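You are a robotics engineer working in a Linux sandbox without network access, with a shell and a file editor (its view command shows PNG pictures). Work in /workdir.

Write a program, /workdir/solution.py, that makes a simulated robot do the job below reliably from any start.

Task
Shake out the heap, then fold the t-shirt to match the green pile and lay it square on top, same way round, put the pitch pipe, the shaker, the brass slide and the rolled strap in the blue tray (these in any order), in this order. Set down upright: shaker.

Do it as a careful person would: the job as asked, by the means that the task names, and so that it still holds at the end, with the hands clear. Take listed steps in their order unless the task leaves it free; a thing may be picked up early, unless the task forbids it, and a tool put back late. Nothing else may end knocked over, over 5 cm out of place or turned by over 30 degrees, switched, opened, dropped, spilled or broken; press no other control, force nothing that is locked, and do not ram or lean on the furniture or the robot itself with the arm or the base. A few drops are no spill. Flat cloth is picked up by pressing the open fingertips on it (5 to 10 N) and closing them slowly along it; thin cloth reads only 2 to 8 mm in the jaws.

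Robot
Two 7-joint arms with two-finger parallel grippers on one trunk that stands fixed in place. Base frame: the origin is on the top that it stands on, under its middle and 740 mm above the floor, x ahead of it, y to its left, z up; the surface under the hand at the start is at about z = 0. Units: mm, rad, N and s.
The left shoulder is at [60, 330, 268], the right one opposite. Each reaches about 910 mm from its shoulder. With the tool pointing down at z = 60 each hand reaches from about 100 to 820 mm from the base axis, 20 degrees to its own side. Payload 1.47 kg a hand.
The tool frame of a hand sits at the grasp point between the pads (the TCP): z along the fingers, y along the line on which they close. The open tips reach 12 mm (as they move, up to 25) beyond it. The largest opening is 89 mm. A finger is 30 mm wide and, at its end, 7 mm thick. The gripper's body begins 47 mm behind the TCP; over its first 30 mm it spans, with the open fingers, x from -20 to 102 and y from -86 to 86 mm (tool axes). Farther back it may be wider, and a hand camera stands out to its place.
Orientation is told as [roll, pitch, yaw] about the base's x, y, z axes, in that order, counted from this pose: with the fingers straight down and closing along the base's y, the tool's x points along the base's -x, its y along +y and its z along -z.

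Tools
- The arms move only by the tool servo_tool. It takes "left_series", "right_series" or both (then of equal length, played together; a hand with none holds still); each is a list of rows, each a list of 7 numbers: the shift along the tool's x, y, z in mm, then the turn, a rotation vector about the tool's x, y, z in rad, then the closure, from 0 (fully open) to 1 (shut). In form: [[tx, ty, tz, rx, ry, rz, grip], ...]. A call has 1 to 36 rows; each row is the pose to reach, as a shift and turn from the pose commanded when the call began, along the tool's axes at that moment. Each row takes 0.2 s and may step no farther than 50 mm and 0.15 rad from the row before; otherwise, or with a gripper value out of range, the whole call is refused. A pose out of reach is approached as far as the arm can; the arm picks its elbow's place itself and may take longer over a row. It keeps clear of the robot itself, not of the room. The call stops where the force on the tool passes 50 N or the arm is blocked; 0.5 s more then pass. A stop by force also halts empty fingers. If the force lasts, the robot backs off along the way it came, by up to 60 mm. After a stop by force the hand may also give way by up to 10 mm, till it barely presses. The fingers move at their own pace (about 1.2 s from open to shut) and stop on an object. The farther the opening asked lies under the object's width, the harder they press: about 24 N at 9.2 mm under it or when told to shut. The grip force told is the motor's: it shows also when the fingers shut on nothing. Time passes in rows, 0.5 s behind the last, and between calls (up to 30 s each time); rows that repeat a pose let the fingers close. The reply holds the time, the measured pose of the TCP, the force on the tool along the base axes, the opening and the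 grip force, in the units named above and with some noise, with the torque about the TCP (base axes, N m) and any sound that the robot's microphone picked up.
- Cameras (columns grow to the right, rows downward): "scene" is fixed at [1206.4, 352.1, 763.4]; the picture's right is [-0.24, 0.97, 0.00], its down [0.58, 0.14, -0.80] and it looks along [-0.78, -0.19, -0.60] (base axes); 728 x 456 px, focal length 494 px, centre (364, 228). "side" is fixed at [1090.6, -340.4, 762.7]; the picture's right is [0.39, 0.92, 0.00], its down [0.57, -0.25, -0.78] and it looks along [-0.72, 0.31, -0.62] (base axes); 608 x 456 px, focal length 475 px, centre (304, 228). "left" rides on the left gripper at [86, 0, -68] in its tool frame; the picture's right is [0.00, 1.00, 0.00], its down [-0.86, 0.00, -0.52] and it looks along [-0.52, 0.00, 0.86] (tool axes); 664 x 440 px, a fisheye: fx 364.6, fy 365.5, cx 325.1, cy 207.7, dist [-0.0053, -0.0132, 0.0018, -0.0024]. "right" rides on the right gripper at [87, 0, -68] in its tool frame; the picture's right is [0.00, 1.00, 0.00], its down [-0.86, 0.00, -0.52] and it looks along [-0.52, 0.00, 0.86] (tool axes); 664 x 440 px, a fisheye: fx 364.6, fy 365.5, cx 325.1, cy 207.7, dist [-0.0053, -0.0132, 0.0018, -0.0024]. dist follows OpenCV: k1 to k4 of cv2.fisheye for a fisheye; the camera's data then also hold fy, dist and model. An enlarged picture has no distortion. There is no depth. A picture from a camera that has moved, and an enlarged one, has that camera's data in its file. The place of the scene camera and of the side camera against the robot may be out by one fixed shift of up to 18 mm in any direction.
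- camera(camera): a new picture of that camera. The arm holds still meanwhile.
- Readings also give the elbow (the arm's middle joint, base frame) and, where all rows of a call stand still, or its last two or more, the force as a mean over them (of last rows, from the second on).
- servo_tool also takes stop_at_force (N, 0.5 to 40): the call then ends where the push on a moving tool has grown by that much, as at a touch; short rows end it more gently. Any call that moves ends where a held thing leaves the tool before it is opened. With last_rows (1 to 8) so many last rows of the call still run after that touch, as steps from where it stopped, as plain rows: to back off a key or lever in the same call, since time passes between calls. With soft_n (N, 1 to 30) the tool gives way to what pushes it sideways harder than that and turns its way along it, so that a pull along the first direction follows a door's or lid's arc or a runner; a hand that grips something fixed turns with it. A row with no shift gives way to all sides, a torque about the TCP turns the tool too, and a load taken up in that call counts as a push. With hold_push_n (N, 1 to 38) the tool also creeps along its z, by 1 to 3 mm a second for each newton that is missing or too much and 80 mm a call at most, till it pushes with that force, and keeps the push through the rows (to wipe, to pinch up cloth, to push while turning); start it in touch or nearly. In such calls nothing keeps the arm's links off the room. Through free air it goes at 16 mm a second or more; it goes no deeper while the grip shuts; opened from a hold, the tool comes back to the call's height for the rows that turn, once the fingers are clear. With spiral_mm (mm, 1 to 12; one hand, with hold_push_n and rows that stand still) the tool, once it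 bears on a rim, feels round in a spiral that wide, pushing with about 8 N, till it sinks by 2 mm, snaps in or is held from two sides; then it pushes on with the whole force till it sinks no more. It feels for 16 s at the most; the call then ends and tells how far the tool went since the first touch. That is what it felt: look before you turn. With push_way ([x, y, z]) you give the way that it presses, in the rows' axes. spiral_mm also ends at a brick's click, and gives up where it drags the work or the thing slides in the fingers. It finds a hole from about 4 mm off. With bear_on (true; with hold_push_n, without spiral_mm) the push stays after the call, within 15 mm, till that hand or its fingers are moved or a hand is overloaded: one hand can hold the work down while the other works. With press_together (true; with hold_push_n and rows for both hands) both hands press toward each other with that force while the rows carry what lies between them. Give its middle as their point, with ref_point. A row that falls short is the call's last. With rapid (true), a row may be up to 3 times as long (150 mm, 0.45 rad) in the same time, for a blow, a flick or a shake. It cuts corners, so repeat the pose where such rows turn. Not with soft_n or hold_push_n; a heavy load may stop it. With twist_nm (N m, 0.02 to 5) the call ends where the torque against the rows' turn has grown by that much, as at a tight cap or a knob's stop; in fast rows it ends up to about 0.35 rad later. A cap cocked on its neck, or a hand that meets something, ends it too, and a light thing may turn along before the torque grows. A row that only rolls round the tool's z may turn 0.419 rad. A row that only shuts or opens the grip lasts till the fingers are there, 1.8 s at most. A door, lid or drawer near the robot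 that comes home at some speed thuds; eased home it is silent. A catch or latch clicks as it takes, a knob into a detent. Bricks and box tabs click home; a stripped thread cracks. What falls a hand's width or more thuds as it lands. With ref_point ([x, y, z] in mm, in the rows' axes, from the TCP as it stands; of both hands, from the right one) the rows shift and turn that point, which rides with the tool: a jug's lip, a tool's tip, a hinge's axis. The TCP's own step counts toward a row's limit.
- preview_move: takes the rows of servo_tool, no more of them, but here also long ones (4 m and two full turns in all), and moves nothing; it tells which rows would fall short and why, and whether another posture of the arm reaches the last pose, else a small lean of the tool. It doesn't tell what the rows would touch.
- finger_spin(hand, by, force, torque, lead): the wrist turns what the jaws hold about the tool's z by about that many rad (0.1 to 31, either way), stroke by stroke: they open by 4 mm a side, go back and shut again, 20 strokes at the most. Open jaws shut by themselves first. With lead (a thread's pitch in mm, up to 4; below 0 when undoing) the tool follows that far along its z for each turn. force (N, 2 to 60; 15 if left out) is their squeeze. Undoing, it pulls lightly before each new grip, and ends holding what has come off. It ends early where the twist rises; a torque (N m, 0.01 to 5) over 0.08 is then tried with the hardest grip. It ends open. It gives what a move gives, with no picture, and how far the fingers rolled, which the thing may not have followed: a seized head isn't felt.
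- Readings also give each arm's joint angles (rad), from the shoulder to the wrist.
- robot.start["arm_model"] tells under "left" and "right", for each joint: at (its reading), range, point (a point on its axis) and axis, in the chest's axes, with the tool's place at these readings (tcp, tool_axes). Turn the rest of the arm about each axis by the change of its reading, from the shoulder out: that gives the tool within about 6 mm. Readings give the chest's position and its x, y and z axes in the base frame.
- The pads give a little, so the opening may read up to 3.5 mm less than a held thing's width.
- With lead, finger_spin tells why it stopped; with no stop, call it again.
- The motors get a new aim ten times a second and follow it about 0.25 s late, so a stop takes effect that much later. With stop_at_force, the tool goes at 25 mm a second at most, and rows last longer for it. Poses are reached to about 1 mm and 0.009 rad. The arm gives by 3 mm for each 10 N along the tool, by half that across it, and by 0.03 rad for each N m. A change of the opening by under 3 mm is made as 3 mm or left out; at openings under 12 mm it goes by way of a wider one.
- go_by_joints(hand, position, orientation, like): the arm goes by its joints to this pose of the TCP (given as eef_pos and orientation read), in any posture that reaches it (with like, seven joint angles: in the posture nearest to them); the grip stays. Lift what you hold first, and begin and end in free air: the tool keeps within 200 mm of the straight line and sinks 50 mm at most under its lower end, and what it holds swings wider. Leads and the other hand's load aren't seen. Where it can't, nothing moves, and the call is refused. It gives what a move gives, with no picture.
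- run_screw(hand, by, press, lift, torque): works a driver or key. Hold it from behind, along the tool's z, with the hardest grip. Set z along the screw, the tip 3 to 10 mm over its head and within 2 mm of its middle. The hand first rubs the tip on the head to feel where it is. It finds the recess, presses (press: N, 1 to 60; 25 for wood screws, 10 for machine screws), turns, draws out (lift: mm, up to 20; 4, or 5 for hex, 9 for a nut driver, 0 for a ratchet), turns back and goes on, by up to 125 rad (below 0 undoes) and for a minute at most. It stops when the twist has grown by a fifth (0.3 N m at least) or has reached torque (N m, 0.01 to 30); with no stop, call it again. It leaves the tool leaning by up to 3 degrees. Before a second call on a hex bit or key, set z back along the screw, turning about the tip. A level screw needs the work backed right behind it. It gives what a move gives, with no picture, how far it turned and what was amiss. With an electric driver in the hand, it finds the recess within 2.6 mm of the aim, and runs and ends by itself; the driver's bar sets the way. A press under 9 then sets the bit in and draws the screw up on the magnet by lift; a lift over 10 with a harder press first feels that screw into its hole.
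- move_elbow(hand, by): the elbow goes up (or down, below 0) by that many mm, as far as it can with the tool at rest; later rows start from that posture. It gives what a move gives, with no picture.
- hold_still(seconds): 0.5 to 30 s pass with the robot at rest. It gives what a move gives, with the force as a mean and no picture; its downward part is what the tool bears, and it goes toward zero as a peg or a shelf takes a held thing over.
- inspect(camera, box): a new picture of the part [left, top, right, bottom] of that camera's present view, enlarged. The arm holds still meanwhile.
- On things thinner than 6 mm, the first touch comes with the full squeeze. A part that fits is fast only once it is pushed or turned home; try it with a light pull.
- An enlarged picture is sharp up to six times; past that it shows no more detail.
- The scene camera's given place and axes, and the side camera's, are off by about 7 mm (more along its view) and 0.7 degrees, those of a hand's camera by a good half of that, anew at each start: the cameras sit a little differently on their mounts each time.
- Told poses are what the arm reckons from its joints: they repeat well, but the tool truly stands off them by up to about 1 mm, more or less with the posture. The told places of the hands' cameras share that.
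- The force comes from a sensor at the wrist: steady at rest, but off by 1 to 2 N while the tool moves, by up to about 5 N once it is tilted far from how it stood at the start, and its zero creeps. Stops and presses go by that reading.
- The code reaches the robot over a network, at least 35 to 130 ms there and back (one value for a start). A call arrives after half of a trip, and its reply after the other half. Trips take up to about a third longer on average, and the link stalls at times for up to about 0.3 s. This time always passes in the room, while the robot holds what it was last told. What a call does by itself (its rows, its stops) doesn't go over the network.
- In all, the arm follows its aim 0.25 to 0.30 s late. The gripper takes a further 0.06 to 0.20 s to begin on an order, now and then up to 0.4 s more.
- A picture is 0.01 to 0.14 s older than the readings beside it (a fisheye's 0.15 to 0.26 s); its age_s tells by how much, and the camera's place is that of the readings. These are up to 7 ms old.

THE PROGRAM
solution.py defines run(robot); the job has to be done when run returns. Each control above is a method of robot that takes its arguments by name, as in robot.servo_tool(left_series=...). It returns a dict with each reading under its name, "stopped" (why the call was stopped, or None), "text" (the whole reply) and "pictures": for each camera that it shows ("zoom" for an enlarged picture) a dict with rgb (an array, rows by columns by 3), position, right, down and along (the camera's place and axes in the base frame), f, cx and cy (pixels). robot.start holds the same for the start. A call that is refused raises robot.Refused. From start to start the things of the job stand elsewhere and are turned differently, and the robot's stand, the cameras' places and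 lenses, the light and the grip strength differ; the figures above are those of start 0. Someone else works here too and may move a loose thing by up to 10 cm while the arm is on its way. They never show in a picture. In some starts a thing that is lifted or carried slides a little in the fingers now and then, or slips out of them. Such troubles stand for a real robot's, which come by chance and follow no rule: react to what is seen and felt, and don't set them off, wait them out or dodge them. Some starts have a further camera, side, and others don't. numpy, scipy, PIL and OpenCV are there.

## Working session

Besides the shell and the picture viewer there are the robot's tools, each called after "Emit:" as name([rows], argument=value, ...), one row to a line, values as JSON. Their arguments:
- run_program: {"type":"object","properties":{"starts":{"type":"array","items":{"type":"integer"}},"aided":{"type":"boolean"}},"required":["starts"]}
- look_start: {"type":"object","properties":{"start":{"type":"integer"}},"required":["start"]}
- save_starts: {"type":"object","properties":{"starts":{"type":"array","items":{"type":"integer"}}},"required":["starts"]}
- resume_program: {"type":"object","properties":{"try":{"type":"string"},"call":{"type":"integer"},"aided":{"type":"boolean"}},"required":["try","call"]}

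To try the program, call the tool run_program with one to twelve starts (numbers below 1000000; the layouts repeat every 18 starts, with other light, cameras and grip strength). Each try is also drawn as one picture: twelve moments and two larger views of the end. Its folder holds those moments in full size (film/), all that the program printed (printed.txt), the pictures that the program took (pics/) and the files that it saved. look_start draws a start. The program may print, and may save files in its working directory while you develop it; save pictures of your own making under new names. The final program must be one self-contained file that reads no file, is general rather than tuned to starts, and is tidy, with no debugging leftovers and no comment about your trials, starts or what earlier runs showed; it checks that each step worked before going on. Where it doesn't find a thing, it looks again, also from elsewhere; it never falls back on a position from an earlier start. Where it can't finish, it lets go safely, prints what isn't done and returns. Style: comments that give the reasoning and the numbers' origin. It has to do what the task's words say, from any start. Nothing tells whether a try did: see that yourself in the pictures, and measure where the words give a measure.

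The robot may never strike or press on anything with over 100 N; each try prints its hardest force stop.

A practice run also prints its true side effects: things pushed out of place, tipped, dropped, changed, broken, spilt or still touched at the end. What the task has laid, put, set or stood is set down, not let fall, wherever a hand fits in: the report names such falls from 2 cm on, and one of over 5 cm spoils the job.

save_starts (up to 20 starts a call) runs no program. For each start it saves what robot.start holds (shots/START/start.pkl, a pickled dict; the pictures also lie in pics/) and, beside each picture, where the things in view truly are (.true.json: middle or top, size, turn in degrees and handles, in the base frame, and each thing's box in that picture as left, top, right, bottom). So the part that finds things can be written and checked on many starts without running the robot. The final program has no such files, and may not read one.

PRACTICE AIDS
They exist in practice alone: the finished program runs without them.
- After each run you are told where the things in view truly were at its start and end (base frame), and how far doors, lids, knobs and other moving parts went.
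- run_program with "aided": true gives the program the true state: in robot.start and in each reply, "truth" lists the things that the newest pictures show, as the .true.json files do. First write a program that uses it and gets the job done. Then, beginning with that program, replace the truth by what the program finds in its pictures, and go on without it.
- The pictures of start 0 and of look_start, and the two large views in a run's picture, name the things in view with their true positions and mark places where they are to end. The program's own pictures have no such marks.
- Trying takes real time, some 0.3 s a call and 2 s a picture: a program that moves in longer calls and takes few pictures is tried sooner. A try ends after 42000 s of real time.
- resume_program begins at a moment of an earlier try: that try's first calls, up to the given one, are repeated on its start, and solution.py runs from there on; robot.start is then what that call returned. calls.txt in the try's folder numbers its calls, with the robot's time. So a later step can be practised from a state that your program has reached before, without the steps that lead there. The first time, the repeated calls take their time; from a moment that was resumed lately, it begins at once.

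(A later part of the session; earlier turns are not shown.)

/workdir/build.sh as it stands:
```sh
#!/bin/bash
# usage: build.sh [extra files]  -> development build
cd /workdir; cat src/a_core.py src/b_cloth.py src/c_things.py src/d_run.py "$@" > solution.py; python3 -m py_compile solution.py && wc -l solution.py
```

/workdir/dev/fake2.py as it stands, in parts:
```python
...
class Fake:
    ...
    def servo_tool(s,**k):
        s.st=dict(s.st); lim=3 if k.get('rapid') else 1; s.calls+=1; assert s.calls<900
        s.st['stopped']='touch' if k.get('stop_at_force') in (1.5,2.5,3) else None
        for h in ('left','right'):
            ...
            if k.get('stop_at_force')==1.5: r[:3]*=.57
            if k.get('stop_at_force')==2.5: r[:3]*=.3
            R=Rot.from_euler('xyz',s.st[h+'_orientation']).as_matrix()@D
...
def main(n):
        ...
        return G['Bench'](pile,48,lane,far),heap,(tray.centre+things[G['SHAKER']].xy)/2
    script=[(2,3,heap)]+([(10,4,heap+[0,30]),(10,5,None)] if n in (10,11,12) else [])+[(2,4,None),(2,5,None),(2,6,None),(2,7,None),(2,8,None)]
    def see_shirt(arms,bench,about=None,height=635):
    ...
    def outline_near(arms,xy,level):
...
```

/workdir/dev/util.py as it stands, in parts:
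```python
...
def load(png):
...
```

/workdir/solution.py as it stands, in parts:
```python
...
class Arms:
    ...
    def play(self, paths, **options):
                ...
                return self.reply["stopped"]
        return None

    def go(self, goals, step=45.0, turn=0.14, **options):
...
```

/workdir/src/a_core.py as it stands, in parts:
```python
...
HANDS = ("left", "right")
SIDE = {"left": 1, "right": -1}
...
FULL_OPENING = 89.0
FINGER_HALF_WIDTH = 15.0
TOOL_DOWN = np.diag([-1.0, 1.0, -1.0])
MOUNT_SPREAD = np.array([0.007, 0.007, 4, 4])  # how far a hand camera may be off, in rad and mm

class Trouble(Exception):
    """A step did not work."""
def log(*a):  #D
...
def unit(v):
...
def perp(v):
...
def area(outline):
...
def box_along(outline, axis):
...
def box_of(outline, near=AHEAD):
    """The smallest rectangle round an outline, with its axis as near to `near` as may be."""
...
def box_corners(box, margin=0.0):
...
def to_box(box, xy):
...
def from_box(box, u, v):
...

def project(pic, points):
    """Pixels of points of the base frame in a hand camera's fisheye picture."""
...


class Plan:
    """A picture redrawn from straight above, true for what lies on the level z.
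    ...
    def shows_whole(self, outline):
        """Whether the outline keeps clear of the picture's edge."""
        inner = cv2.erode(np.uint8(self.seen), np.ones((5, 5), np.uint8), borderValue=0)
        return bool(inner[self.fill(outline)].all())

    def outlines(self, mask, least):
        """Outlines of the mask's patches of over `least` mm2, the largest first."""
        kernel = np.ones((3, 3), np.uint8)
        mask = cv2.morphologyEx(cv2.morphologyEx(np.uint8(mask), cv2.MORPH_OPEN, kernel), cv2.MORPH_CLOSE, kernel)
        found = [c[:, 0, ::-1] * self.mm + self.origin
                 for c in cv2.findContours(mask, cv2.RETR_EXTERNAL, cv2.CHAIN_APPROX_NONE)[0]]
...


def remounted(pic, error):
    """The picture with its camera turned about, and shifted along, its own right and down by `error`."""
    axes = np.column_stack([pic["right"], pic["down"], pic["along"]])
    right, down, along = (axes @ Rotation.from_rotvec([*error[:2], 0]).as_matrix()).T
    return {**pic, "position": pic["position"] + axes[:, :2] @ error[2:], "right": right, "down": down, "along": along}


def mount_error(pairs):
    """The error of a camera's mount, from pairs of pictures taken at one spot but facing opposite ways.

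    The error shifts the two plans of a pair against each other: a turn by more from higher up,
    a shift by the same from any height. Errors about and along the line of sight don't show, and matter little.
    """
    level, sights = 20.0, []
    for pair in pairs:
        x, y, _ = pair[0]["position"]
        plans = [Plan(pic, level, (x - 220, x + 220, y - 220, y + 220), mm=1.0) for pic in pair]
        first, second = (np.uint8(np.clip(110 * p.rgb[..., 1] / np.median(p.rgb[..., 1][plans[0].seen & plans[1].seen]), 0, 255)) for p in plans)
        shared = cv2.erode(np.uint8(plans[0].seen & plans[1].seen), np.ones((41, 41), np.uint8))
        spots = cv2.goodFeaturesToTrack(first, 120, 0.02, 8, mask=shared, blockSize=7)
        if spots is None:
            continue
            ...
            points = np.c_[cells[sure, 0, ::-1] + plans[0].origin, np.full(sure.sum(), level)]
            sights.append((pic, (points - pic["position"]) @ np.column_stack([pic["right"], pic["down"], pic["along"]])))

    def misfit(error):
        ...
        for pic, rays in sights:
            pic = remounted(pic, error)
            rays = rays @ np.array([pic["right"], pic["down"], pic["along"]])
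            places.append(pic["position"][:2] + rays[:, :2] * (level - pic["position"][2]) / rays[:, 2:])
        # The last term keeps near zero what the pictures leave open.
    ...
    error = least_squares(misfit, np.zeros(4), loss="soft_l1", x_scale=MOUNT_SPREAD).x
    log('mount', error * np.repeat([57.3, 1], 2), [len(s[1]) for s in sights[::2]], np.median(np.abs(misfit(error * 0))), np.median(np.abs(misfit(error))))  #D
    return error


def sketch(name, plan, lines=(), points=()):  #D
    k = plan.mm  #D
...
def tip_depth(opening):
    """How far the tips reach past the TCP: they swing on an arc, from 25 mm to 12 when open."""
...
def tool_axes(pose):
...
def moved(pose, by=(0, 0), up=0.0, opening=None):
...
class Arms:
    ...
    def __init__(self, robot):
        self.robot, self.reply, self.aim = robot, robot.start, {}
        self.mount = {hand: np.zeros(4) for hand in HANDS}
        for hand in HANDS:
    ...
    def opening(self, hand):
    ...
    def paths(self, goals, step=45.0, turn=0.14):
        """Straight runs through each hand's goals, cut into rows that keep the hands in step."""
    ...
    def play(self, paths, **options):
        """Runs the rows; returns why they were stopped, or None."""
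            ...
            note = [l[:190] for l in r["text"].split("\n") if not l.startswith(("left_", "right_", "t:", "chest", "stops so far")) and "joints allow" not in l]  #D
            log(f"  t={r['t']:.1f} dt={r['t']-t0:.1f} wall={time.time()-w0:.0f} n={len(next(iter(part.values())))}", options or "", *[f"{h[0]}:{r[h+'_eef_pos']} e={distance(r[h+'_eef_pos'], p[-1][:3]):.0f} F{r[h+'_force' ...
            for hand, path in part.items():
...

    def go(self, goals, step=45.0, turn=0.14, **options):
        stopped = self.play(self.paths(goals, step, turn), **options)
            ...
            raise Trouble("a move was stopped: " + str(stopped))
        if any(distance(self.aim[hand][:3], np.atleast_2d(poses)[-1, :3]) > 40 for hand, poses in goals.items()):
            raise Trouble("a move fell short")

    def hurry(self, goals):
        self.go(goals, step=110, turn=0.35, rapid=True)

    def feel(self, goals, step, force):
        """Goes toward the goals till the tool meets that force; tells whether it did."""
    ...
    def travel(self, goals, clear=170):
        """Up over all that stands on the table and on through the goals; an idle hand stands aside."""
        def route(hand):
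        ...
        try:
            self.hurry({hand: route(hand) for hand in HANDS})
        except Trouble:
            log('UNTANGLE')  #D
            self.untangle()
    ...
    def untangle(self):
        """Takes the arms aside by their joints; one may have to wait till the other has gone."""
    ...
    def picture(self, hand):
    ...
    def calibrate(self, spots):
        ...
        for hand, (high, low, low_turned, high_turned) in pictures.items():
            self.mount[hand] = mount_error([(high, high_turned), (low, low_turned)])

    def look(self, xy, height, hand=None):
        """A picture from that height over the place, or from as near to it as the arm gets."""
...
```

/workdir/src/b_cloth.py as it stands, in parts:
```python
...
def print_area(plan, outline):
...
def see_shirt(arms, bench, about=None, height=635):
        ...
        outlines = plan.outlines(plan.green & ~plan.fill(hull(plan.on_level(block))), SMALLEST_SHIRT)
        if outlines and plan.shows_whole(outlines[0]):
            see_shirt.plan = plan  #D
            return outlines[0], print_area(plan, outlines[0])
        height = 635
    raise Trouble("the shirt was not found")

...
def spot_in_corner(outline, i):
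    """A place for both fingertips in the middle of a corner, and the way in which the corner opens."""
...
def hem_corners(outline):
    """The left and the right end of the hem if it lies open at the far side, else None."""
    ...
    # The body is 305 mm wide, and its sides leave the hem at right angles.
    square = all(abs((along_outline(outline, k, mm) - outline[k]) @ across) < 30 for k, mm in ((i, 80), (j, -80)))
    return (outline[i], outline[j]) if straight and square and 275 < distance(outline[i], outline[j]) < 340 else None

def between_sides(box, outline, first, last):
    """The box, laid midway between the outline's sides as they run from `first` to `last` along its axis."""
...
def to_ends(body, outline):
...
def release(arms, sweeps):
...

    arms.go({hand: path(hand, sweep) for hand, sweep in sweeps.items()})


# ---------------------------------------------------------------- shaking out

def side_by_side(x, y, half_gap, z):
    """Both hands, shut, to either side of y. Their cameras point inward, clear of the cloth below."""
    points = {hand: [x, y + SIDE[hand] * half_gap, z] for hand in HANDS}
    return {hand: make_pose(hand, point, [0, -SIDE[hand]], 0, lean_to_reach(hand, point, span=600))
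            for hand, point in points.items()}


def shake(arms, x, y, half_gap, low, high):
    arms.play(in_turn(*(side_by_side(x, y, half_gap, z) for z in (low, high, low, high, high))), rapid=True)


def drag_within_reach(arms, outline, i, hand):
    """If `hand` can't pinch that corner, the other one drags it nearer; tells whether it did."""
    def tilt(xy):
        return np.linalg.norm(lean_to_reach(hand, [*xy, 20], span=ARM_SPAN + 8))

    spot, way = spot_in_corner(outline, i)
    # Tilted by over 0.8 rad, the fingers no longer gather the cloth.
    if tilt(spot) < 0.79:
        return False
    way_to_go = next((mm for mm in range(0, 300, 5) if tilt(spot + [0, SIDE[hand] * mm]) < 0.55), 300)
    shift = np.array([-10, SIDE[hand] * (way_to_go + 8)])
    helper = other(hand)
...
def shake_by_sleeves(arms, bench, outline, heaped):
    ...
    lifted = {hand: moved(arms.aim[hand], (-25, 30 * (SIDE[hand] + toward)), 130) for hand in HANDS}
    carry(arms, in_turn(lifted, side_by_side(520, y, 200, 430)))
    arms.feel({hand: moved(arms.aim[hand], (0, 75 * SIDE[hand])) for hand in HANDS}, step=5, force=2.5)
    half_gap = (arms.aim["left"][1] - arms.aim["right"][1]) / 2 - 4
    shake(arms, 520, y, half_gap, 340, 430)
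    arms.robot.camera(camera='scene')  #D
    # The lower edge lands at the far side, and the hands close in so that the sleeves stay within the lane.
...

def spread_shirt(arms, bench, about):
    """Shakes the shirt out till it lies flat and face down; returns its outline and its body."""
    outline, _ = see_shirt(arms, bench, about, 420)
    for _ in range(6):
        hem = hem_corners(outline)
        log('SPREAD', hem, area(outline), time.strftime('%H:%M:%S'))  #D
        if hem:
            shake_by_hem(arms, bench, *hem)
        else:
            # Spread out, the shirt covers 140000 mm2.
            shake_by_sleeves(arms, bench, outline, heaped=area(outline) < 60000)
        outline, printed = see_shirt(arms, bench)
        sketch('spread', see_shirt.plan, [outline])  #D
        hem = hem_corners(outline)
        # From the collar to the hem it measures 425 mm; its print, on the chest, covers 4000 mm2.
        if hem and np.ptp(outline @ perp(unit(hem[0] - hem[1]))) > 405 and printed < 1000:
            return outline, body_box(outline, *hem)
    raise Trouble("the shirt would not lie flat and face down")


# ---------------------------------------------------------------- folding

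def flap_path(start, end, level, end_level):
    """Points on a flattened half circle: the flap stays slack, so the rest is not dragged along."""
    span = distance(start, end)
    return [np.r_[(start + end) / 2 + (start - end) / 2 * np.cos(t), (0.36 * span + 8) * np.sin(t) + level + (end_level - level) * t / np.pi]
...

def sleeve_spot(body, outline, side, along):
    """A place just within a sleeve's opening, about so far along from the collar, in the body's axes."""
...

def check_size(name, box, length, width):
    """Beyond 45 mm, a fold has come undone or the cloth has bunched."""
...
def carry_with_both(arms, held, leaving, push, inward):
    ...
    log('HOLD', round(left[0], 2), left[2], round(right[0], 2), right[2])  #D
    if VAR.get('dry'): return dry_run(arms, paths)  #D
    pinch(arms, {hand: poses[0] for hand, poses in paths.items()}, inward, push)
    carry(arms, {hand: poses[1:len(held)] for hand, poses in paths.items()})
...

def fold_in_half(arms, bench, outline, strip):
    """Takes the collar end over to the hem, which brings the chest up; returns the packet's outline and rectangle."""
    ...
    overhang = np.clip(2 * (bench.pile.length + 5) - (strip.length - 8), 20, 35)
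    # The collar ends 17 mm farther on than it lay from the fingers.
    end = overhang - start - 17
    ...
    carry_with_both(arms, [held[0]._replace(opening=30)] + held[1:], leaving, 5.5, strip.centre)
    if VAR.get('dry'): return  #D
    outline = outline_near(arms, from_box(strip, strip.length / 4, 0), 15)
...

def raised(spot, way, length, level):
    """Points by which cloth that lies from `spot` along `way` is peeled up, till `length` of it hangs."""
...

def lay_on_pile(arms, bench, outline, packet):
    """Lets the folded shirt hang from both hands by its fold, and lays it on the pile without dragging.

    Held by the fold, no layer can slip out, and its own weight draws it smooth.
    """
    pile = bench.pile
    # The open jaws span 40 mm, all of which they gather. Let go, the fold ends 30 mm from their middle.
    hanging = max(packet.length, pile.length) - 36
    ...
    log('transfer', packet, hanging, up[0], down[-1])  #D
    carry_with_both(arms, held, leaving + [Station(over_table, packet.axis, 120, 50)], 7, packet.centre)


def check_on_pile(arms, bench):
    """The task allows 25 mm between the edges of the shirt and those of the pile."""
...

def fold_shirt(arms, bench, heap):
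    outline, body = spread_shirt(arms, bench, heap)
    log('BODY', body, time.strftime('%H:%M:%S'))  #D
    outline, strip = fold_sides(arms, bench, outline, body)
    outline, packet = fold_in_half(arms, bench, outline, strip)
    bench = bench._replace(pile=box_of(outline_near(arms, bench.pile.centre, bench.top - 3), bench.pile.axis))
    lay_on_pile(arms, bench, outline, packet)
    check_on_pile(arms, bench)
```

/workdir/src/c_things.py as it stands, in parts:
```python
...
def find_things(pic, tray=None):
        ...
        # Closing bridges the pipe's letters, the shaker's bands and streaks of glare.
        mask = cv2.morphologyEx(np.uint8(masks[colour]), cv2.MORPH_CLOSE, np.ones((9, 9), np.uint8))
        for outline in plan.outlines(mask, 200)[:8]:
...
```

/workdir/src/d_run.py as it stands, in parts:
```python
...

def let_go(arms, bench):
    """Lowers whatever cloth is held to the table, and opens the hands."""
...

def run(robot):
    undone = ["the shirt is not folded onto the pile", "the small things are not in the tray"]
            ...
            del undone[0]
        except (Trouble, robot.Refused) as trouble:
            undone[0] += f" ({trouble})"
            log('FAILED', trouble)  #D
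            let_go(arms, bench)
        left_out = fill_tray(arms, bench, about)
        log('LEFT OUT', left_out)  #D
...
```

View /workdir/viz/s.jpg

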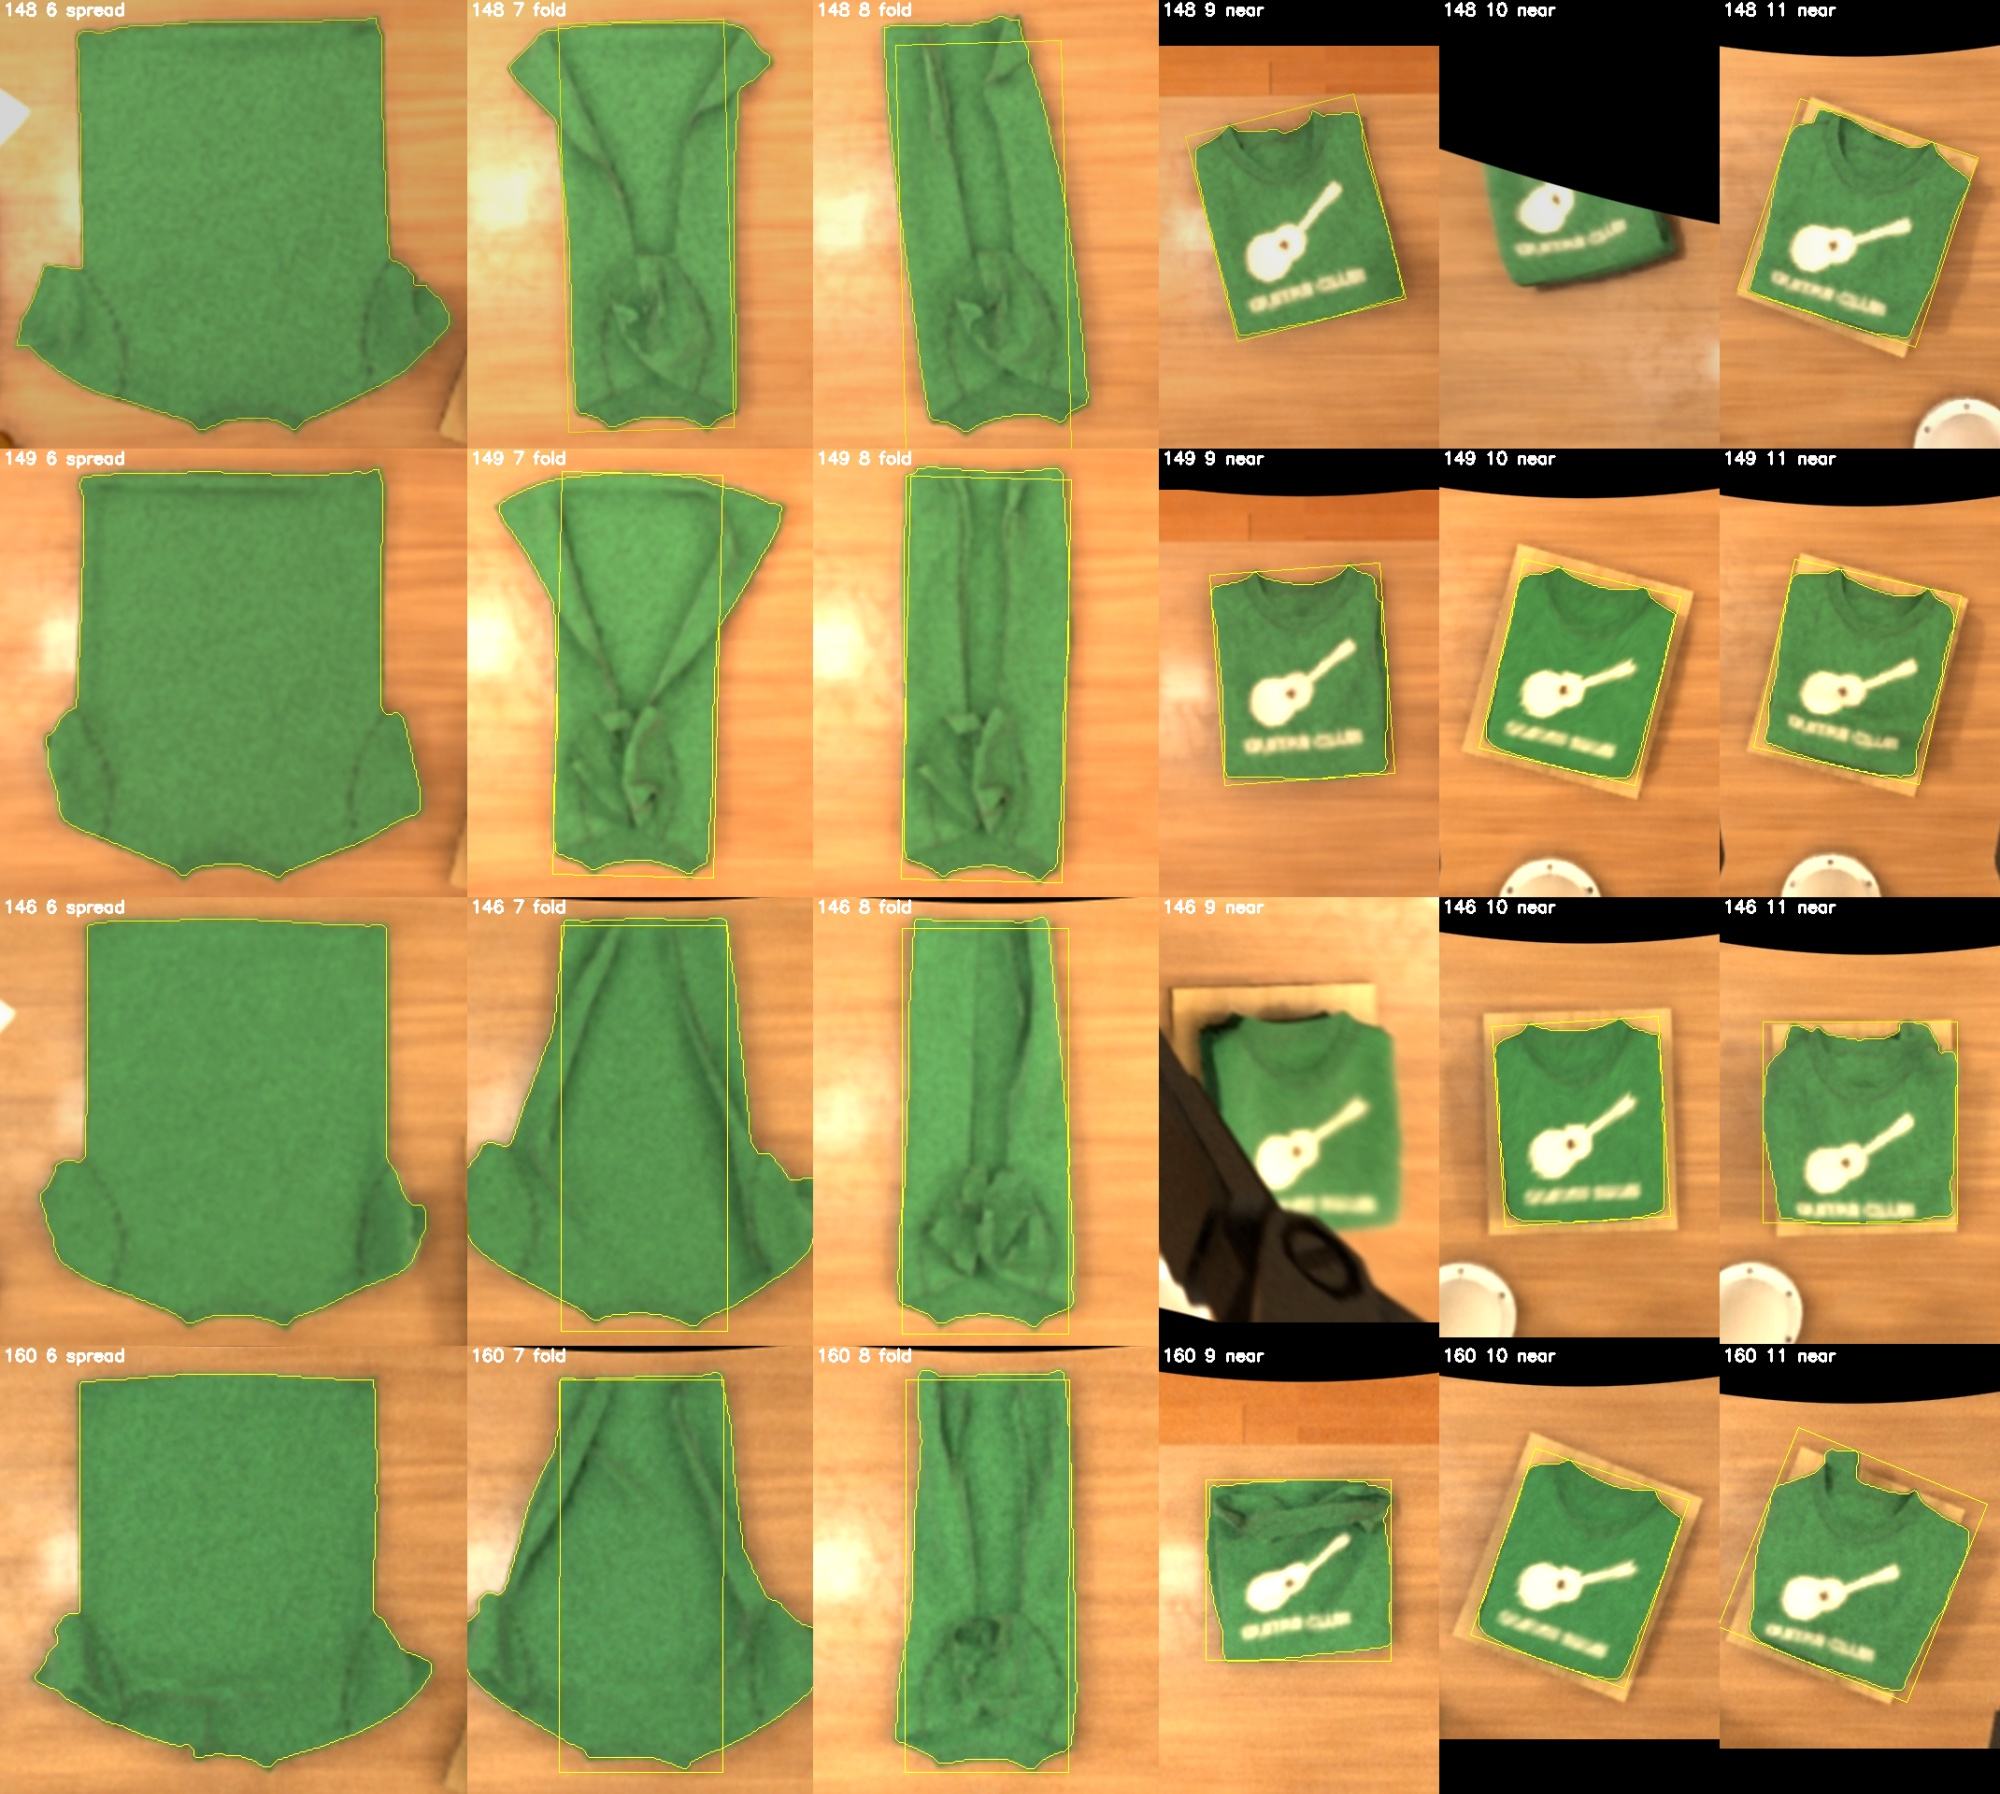

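```bash
cd /workdir; cp -r src src_016; python3 - <<'E'
import re
def sub(path, old, new):
    s=open(path).read(); assert s.count(old)==1,(path,s.count(old),old[:60]); open(path,'w').write(s.replace(old,new))
A='src/a_core.py'; B='src/b_cloth.py'; D='src/d_run.py'
sub(A,'''    """The picture with its camera turned about, and shifted along, its own right and down by `error`."""''',
'''    """The picture with its camera turned about its own right and down, and shifted along its three axes."""''')
sub(A,'''    return {**pic, "position": pic["position"] + axes[:, :2] @ error[2:], "right": right, "down": down, "along": along}


def mount_error(pairs):
    """The error of a camera's mount, from pairs of pictures taken at one spot but facing opposite ways.

    The error shifts the two plans of a pair against each other: a turn by more from higher up,
    a shift by the same from any height. Errors about and along the line of sight don't show, and matter little.
    """
    level, sights = 20.0, []
    for pair in pairs:
        x, y, _ = pair[0]["position"]
        plans = [Plan(pic, level, (x - 220, x + 220, y - 220, y + 220), mm=1.0) for pic in pair]
        first, second = (np.uint8(np.clip(110 * p.rgb[..., 1] / np.median(p.rgb[..., 1][plans[0].seen & plans[1].seen]), 0, 255)) for p in plans)
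        shared = cv2.erode(np.uint8(plans[0].seen & plans[1].seen), np.ones((41, 41), np.uint8))
        spots = cv2.goodFeaturesToTrack(first, 120, 0.02, 8, mask=shared, blockSize=7)
''','''    return {**pic, "position": pic["position"] + axes @ error[2:], "right": right, "down": down, "along": along}


def camera_axes(pic):
    return np.column_stack([pic["right"], pic["down"], pic["along"]])


def depth_error(pictures, tips):
    """How much farther forward a camera sits than told, from how wide apart the open fingers look.

    `tips` is the point midway between the fingertips at the time of the last picture.
    """
    # The fingers are all that stays dark in every picture.
    brightest = np.max([pic["rgb"][..., 1] for pic in pictures], 0)
    dark = cv2.morphologyEx(np.uint8(brightest < 0.45 * np.median(brightest)), cv2.MORPH_OPEN, square(7))
    (rows, columns), pic = np.nonzero(dark), pictures[-1]
    u, v = (columns - pic["cx"]) / pic["f"], (rows - pic["cy"]) / pic["fy"]
    spread = 0.0
    for side in (1, -1):
        # The fingers rise from the picture's lower edge, about 0.45 rad to each side.
        finger = (np.abs(side * u - 0.45) < 0.2) & (v > 0)
        if not finger.any():
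            return 0.0
        tip = finger & (v < v[finger].min() + 0.02)
        angle = np.hypot(u[tip], v[tip])
        spread += np.mean(side * u[tip] * np.tan(angle) / angle)
    error = (tips - pic["position"]) @ pic["along"] - TIPS_APART / spread
    return error if abs(error) < 25 else 0.0


def mount_error(pairs, forward):
    """The error of a camera's mount, from pairs of pictures taken at one spot but facing opposite ways.

    The error shifts the two plans of a pair against each other: a turn by more from higher up,
    a shift by the same from any height. A shift along the view doesn't show; it is given as `forward`.
    """
    level, sights = 20.0, []
    for pair in pairs:
        x, y, _ = pair[0]["position"]
        plans = [Plan(pic, level, (x - 220, x + 220, y - 220, y + 220), mm=1.0) for pic in pair]
        shared = plans[0].seen & plans[1].seen
        first, second = (np.uint8(np.clip(110 * p.rgb[..., 1] / np.median(p.rgb[..., 1][shared]), 0, 255)) for p in plans)
        spots = cv2.goodFeaturesToTrack(first, 120, 0.02, 8, mask=cv2.erode(np.uint8(shared), square(41)), blockSize=7)
''')
sub(A,'''    axes = np.column_stack([pic["right"], pic["down"], pic["along"]])
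    right, down, along''','''    axes = camera_axes(pic)
    right, down, along''')
sub(A,'''(points - pic["position"]) @ np.column_stack([pic["right"], pic["down"], pic["along"]])))''','''(points - pic["position"]) @ camera_axes(pic)))''')
sub(A,'''            pic = remounted(pic, error)
            rays = rays @ np.array([pic["right"], pic["down"], pic["along"]])
''','''            pic = remounted(pic, np.r_[error, forward])
            rays = rays @ camera_axes(pic).T
''')
sub(A,'''    log('mount', error * np.repeat([57.3, 1], 2), [len''','''    log('mount', error * np.repeat([57.3, 1], 2), round(forward, 1), [len''')
sub(A,'''  #D
    return error

''','''  #D
    return np.r_[error, forward]

''')
sub(A,'''def project(pic, points):''','''def square(size):
    return np.ones((size, size), np.uint8)


def project(pic, points):''')
sub(A,'''np.ones((5, 5), np.uint8), borderValue=0)''','''square(5), borderValue=0)''')
sub(A,'''        kernel = np.ones((3, 3), np.uint8)
        mask = cv2.morphologyEx(cv2.morphologyEx(np.uint8(mask), cv2.MORPH_OPEN, kernel), cv2.MORPH_CLOSE, kernel)
''','''        mask = cv2.morphologyEx(cv2.morphologyEx(np.uint8(mask), cv2.MORPH_OPEN, square(3)), cv2.MORPH_CLOSE, square(3))
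''')
sub(A,'''FINGER_HALF_WIDTH = 15.0
''','''FINGER_HALF_WIDTH = 15.0
TIPS_APART = 102.0                     # middle to middle, with the jaws fully open
''')
sub(A,'''{hand: np.zeros(4) for hand in HANDS}''','''{hand: np.zeros(5) for hand in HANDS}''')
sub(A,'''            self.mount[hand] = mount_error([(high, high_turned), (low, low_turned)])
''','''            tips = self.aim[hand][:3] + tool_axes(self.aim[hand]) @ [FINGER_HALF_WIDTH, 0, tip_depth(FULL_OPENING)]
            self.mount[hand] = mount_error([(high, high_turned), (low, low_turned)], depth_error(pictures[hand], tips))
''')
sub(A,'''w={self.opening(h)}" for h''','''w={self.opening(h)} E{np.int32(r[h+'_elbow']).tolist()}" for h''')
sub(A,'''    def go(self, goals, step=45.0, turn=0.14, **options):''','''    def go(self, goals, step=45.0, turn=0.14, slack=40, **options):''')
sub(A,'''np.atleast_2d(poses)[-1, :3]) > 40 for''','''np.atleast_2d(poses)[-1, :3]) > slack for''')
sub(A,'''    def hurry(self, goals):
        self.go(goals, step=110, turn=0.35, rapid=True)''','''    def hurry(self, goals, slack=40):
        self.go(goals, step=110, turn=0.35, slack=slack, rapid=True)''')
sub(A,'''        try:
            self.hurry({hand: route(hand) for hand in HANDS})
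''','''        try:
            self.hurry({hand: route(hand) for hand in HANDS}, slack=12)
''')
sub('src/c_things.py','np.ones((9, 9), np.uint8)','square(9)')
sub(B,'np.ones((9, 9), np.uint8)','square(9)')
sub(B,'''    square = all(abs(''','''    upright = all(abs(''')
sub(B,'''if straight and square and''','''if straight and upright and''')
sub(B,'''        if outlines and plan.shows_whole(outlines[0]):
            see_shirt.plan = plan  #D
            return outlines[0], print_area(plan, outlines[0])
        height = 635
''','''        if outlines:
            # Seen from far aside, the folds of a heap would seem to lie where they don't.
            about = (about[0], outlines[0][:, 1].mean())
            if plan.shows_whole(outlines[0]) and abs(about[1] - plan.eye[1]) < 220:
                see_shirt.plan = plan  #D
                return outlines[0], print_area(plan, outlines[0])
        height = 635
''')
sub(B,'''    arms.go({hand: path(hand, sweep) for hand, sweep in sweeps.items()})
''','''    arms.go({hand: path(hand, sweep) for hand, sweep in sweeps.items()})


def let_go(arms, bench):
    """Lowers whatever cloth is held, opens the hands and takes them aside, into the posture they began in."""
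    held = [hand for hand in HANDS if arms.aim[hand][6] > 0.95]
    if len(held) == 2 and arms.aim["left"][2] > 330:
        arms.play(arms.paths(side_by_side(450, bench.lane, 140, 120)))
    if held:
        arms.feel({hand: moved(arms.aim[hand], up=min(45 - arms.aim[hand][2], -1)) for hand in held}, step=5, force=4)
        release(arms, {hand: (0, 0) for hand in held})
    arms.travel({})
    arms.untangle()


def retried(step, arms, bench, *arguments):
    """Runs a step that begins with a look of its own; after trouble, the hands let go and it begins anew."""
    for tries_left in (2, 1, 0):
        try:
            return step(arms, bench, *arguments)
        except Trouble as trouble:
            log('RETRY', step.__name__, trouble)  #D
            let_go(arms, bench)
            if not tries_left:
                raise
            print("Trying again:", trouble)
''')
sub(B,'''side_by_side(520, y, 200, 430)))
    arms.feel({hand: moved(arms.aim[hand], (0, 75 * SIDE[hand])) for hand in HANDS}, step=5, force=2.5)
    half_gap = (arms.aim["left"][1] - arms.aim["right"][1]) / 2 - 4
''','''side_by_side(520, y, 200, 430)))
    # Slowly and lightly: a pull of 3 N can draw a tip out of the fingers.
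    arms.feel({hand: moved(arms.aim[hand], (0, 57 * SIDE[hand])) for hand in HANDS}, step=3, force=1.2)
    half_gap = (arms.aim["left"][1] - arms.aim["right"][1]) / 2 - 4
''')
s=open(B).read()
a=s.index('def spread_shirt'); b=s.index('# ---------------------------------------------------------------- folding')
s=s[:a]+'''def spread_shirt(arms, bench, about):
    """Shakes the shirt out till it lies flat and face down; returns the rectangle of its body."""
    outline, _ = see_shirt(arms, bench, about, 420)
    for _ in range(5):
        hem = hem_corners(outline)
        log('SPREAD', hem, area(outline), time.strftime('%H:%M:%S'))  #D
        if hem:
            shake_by_hem(arms, bench, *hem)
        else:
            # Spread out, the shirt covers 140000 mm2.
            shake_by_sleeves(arms, bench, outline, heaped=area(outline) < 60000)
        outline, printed = see_shirt(arms, bench)
        sketch('spread', see_shirt.plan, [outline])  #D
        hem = hem_corners(outline)
        # From the collar to the hem it measures 425 mm; its print, on the chest, covers 4000 mm2.
        if hem and np.ptp(outline @ perp(unit(hem[0] - hem[1]))) > 405 and printed < 1000:
            return body_box(outline, *hem)
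    raise Trouble("the shirt would not lie flat and face down")


'''+s[b:]
a=s.index('def sleeve_spot'); b=s.index('def check_size')
s=s[:a]+'''def sleeve_flap(body, outline, side, width):
    """Where to take a sleeve, where to lay it and on what level, in the body's axes.

    Taken 125 mm from the collar, it turns the shoulder in along a line parallel to the side.
    """
    u, v = to_box(body, outline).T
    i = np.argmax(side * v - 0.7 * np.abs(u + body.length / 2 - 125))
    start = np.array([u[i], v[i] - 13 * side])
    log('sleeve', side, start + [body.length / 2, 0])  #D
    return start, (start[0], side * (width + FOLD_ROLL) - start[1]), 11 if side > 0 else 16


def hem_flap(body, outline, side, width):
    """The same for a corner of the hem, which the sleeve has already drawn in a little.

    It stops 30 mm short of the hem; any farther, and the side seam would drag the whole shirt along.
    """
    u, v = to_box(body, outline).T
    i = np.argmax(np.where(u > body.length / 2 - 120, side * v + 0.8 * u, -np.inf))
    log('hem corner', side, u[i] - body.length / 2, v[i])  #D
    start = to_box(body, spot_in_corner(outline, i)[0])
    return start, (body.length / 2 - 30, side * (width + FOLD_ROLL - body.width / 2)), 11


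def fold_sides(arms, bench, body, flap):
    """Folds in that flap on both sides, where it still stands out."""
    # Doubled and laid on the pile, the strip settles some 17 mm wider.
    width = bench.pile.width - 13
    outline = see_shirt(arms, bench)[0]
    sketch('fold', see_shirt.plan, [outline, box_corners(body._replace(width=width))])  #D
    for side in (1, -1):
        start, end, level = flap(body, outline, side, width)
        if side * start[1] > width / 2 + 10:
            fold_flap(arms, body, start, end, level)


'''+s[b:]
s=s.replace('''# ---------------------------------------------------------------- folding
''','''# ---------------------------------------------------------------- folding

FOLD_ROLL = 17.0  # the length of cloth that the roll of a fold and the jaws take up

''')
a=s.index('def fold_in_half'); b=s.index('    # The collar ends 17')
s=s[:a]+'''def fold_in_half(arms, bench, body):
    """Takes the collar end over to the hem, which brings the chest up; returns the rectangle of the strip it was."""
    outline = see_shirt(arms, bench)[0]
    strip = to_ends(between_sides(body, outline, 50 - body.length / 2, body.length / 2 - 25), outline)
    sketch('fold', see_shirt.plan, [outline, box_corners(strip)])  #D
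    u, v = to_box(strip, outline).T  #D
    log('STRIP', strip, to_box(body, strip.centre), [[round(side * (side * v[np.abs(u - at) < 6]).max(initial=0)) for side in (1, -1)] for at in np.linspace(-strip.length / 2 + 45, strip.length / 2 - 20, 7)])  #D
    check_size("strip", box_along(outline, strip.axis), body.length, bench.pile.width)
    # The shoulders slope; both fingertips have to be on the cloth.
    start = near_edge(strip, outline, 72) + 21
    # The collar has to stand out 32 mm past the hem, to hide it under the neckline and the shoulders' slope.
    overhang = 32
'''+s[b:]
a=s.index("    if VAR.get('dry'): return  #D"); b=s.index('def raised')
s=s[:a]+'''    return strip


'''+s[b:]
s=s.replace("    if VAR.get('dry'): return dry_run(arms, paths)  #D\n","")
s=s.replace('''def lay_on_pile(arms, bench, outline, packet):''','''def lay_on_pile(arms, bench, strip):''')
s=s.replace('''    Held by the fold, no layer can slip out, and its own weight draws it smooth.
    """
    pile = bench.pile
''','''    Held by the fold, no layer can slip out, and its own weight draws it smooth. Returns the pile's rectangle.
    """
    outline = outline_near(arms, from_box(strip, strip.length / 4, 0), 15)
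    packet = box_along(outline, strip.axis)
    log('PACKET', packet, time.strftime('%H:%M:%S'))  #D
    check_size("packet", packet, bench.pile.length, bench.pile.width)
    packet = between_sides(packet, outline, 15 - packet.length / 2, packet.length / 2 - 45)
    # Someone may have moved the pile meanwhile.
    pile = box_of(outline_near(arms, bench.pile.centre, bench.top - 3), bench.pile.axis)
''')
s=s.replace('''7, packet.centre)

''','''7, packet.centre)
    return pile

''')
a=s.index('def fold_shirt')
s=s[:a]+'''def fold_shirt(arms, bench, heap):
    body = retried(spread_shirt, arms, bench, heap)
    log('BODY', body, time.strftime('%H:%M:%S'))  #D
    for flap in (sleeve_flap, hem_flap):
        retried(fold_sides, arms, bench, body, flap)
    strip = retried(fold_in_half, arms, bench, body)
    pile = retried(lay_on_pile, arms, bench, strip)
    check_on_pile(arms, bench._replace(pile=pile))


'''
open(B,'w').write(s)
s=open(D).read()
a=s.index('def let_go'); b=s.index('def run(')
s=s[:a]+s[b:]
s=s.replace('''        except (Trouble, robot.Refused) as trouble:
            undone[0] += f" ({trouble})"
            log('FAILED', trouble)  #D
            let_go(arms, bench)
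''','''        except (Trouble, robot.Refused) as trouble:
            undone[0] += f" ({trouble})"
            log('FAILED', trouble)  #D
            let_go(arms, bench)
''')
open(D,'w').write(s)
sub('dev/fake2.py',"[(2,4,None),(2,5,None),(2,6,None),(2,7,None),(2,8,None)]","[(2,4,None),(2,5,None),(2,5,None),(2,6,None),(2,8,None)]")
sub('dev/fake2.py',"in (1.5,2.5,3)","in (1.5,1.2,3)")
sub('dev/fake2.py',"==2.5: r[:3]*=.3","==1.2: r[:3]*=.3")
E
./build.sh; timeout 500 python3 dev/fake2.py 0 1 2 3 4 5 6 7 8 9 10 11 12 13 14 15 16 17; grep -h "rapid" runs/016_start*/log.txt | grep -E "e=(1[0-9]|[2-9][0-9]|[0-9]{3}) " | cut -c1-330
```

```text
1399 solution.py
Done.
0 ok calls 88 sim 162 cpu 1.1
Done.
1 ok calls 106 sim 205 cpu 1.1
Done.
2 ok calls 88 sim 161 cpu 1.1
Done.
3 ok calls 100 sim 197 cpu 1.0
Done.
4 ok calls 88 sim 162 cpu 1.0
Done.
5 ok calls 97 sim 182 cpu 1.1
Done.
6 ok calls 88 sim 163 cpu 1.0
Done.
7 ok calls 101 sim 203 cpu 1.0
Done.
8 ok calls 88 sim 161 cpu 1.0
Done.
9 ok calls 97 sim 186 cpu 1.0
Done.
10 ok calls 107 sim 210 cpu 1.1
Done.
11 ok calls 121 sim 230 cpu 1.1
Done.
12 ok calls 107 sim 210 cpu 1.1
Done.
13 ok calls 97 sim 184 cpu 1.0
Done.
14 ok calls 88 sim 163 cpu 1.0
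Done.
15 ok calls 100 sim 196 cpu 1.1
Done.
16 ok calls 88 sim 162 cpu 1.0
Done.
17 ok calls 100 sim 194 cpu 1.0
  t=110.4 dt=2.5 wall=9 n=6 {'rapid': True} l:[375.6, 220.9, 163.5] e=38 F[0.1, 0.2, 0.0] w=25.6 r:[331.6, -579.1, 379.9] e=2 F[0.1, -0.2, -0.1] w=89.0 left hand out of reach, approached as far as the arm can: row 6 (row 6: the arm would meet the robot's body; short by 38.0 mm and 0.0 rad)
```

```bash
cd /workdir; python3 - <<'E'
def sub(path, old, new):
    s=open(path).read(); assert s.count(old)==1,(path,s.count(old),old[:60]); open(path,'w').write(s.replace(old,new))
B='src/b_cloth.py'
sub(B,'''returns the rectangle of its body."""
    outline, _ = see_shirt(arms, bench, about, 420)
    for _ in range(5):''','''returns the rectangle of its body, or None."""
    outline, _ = see_shirt(arms, bench, about, 420)
    for _ in range(6):''')
sub(B,'''    raise Trouble("the shirt would not lie flat and face down")
''','''    return None
''')
sub(B,'''    log('BODY', body''','''    if body is None:
        raise Trouble("the shirt would not lie flat and face down")
    log('BODY', body''')
E
./build.sh; timeout 500 python3 dev/fake2.py 0 1 10 16
cat > /tmp/f.py <<'E'
import sys,re,glob,pickle; sys.path.insert(0,'/workdir/dev')
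from util import *
G={}; import os; os.chdir('/tmp'); exec(open('/workdir/solution.py').read(),G); G['log']=print; os.chdir('/workdir')
for s in (144,149,150,160):
    d=f'runs/016_start{s}'
    for hand in ('right','left'):
        ps=[load(f) for f in sorted(glob.glob(d+f'/pics/0[0-2]*_{hand}.png'))[1:]]
        k=[i for i,p in enumerate(ps) if abs(p['position'][2]-300)<8][0]; ps=ps[k-1:k+3]; p=ps[-1]
        X=-0.86*p['down']-0.52*p['along']; Z=-0.52*p['down']+0.86*p['along']
        tips=p['position']+X*(15-86.5)+Z*80
        G['mount_error']([(ps[0],ps[3]),(ps[1],ps[2])],G['depth_error'](ps,tips))
E
python3 /tmp/f.py
```

```text
1401 solution.py
Done.
0 ok calls 88 sim 162 cpu 1.1
Done.
1 ok calls 106 sim 205 cpu 1.1
Done.
10 ok calls 107 sim 210 cpu 1.2
Done.
16 ok calls 88 sim 162 cpu 1.0
mount [-0.43 -0.09 -1.01 -1.16] 6.7 [46, 8] 2.519030205892946 0.24806997841100756
mount [-0.23  0.81  1.95  2.75] -10.7 [36, 8] 4.191398662833421 0.592447876067439
mount [-0.49  0.41 -1.35 -1.8 ] -13.1 [43, 6] 5.225063824431487 0.16767837235022398
mount [-0.15  0.4  -1.44 -3.94] 2.5 [27, 7] 5.022905725840388 0.37929459966295553
mount [-0.57  0.69  0.76  1.07] 10.2 [50, 13] 12.044491378564302 0.2783361295658153
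mount [-0.51  0.48 -1.12  2.44] -1.7 [26, 9] 11.509719371287531 0.7412845860712309
mount [-0.42 -0.37  2.9  -5.77] -11.4 [46, 36] 2.9637540401291176 0.16683777259362387
mount [-0.39  0.02 -5.89 -0.58] 0.6 [18, 20] 6.003721103091877 0.39939181074609564
```

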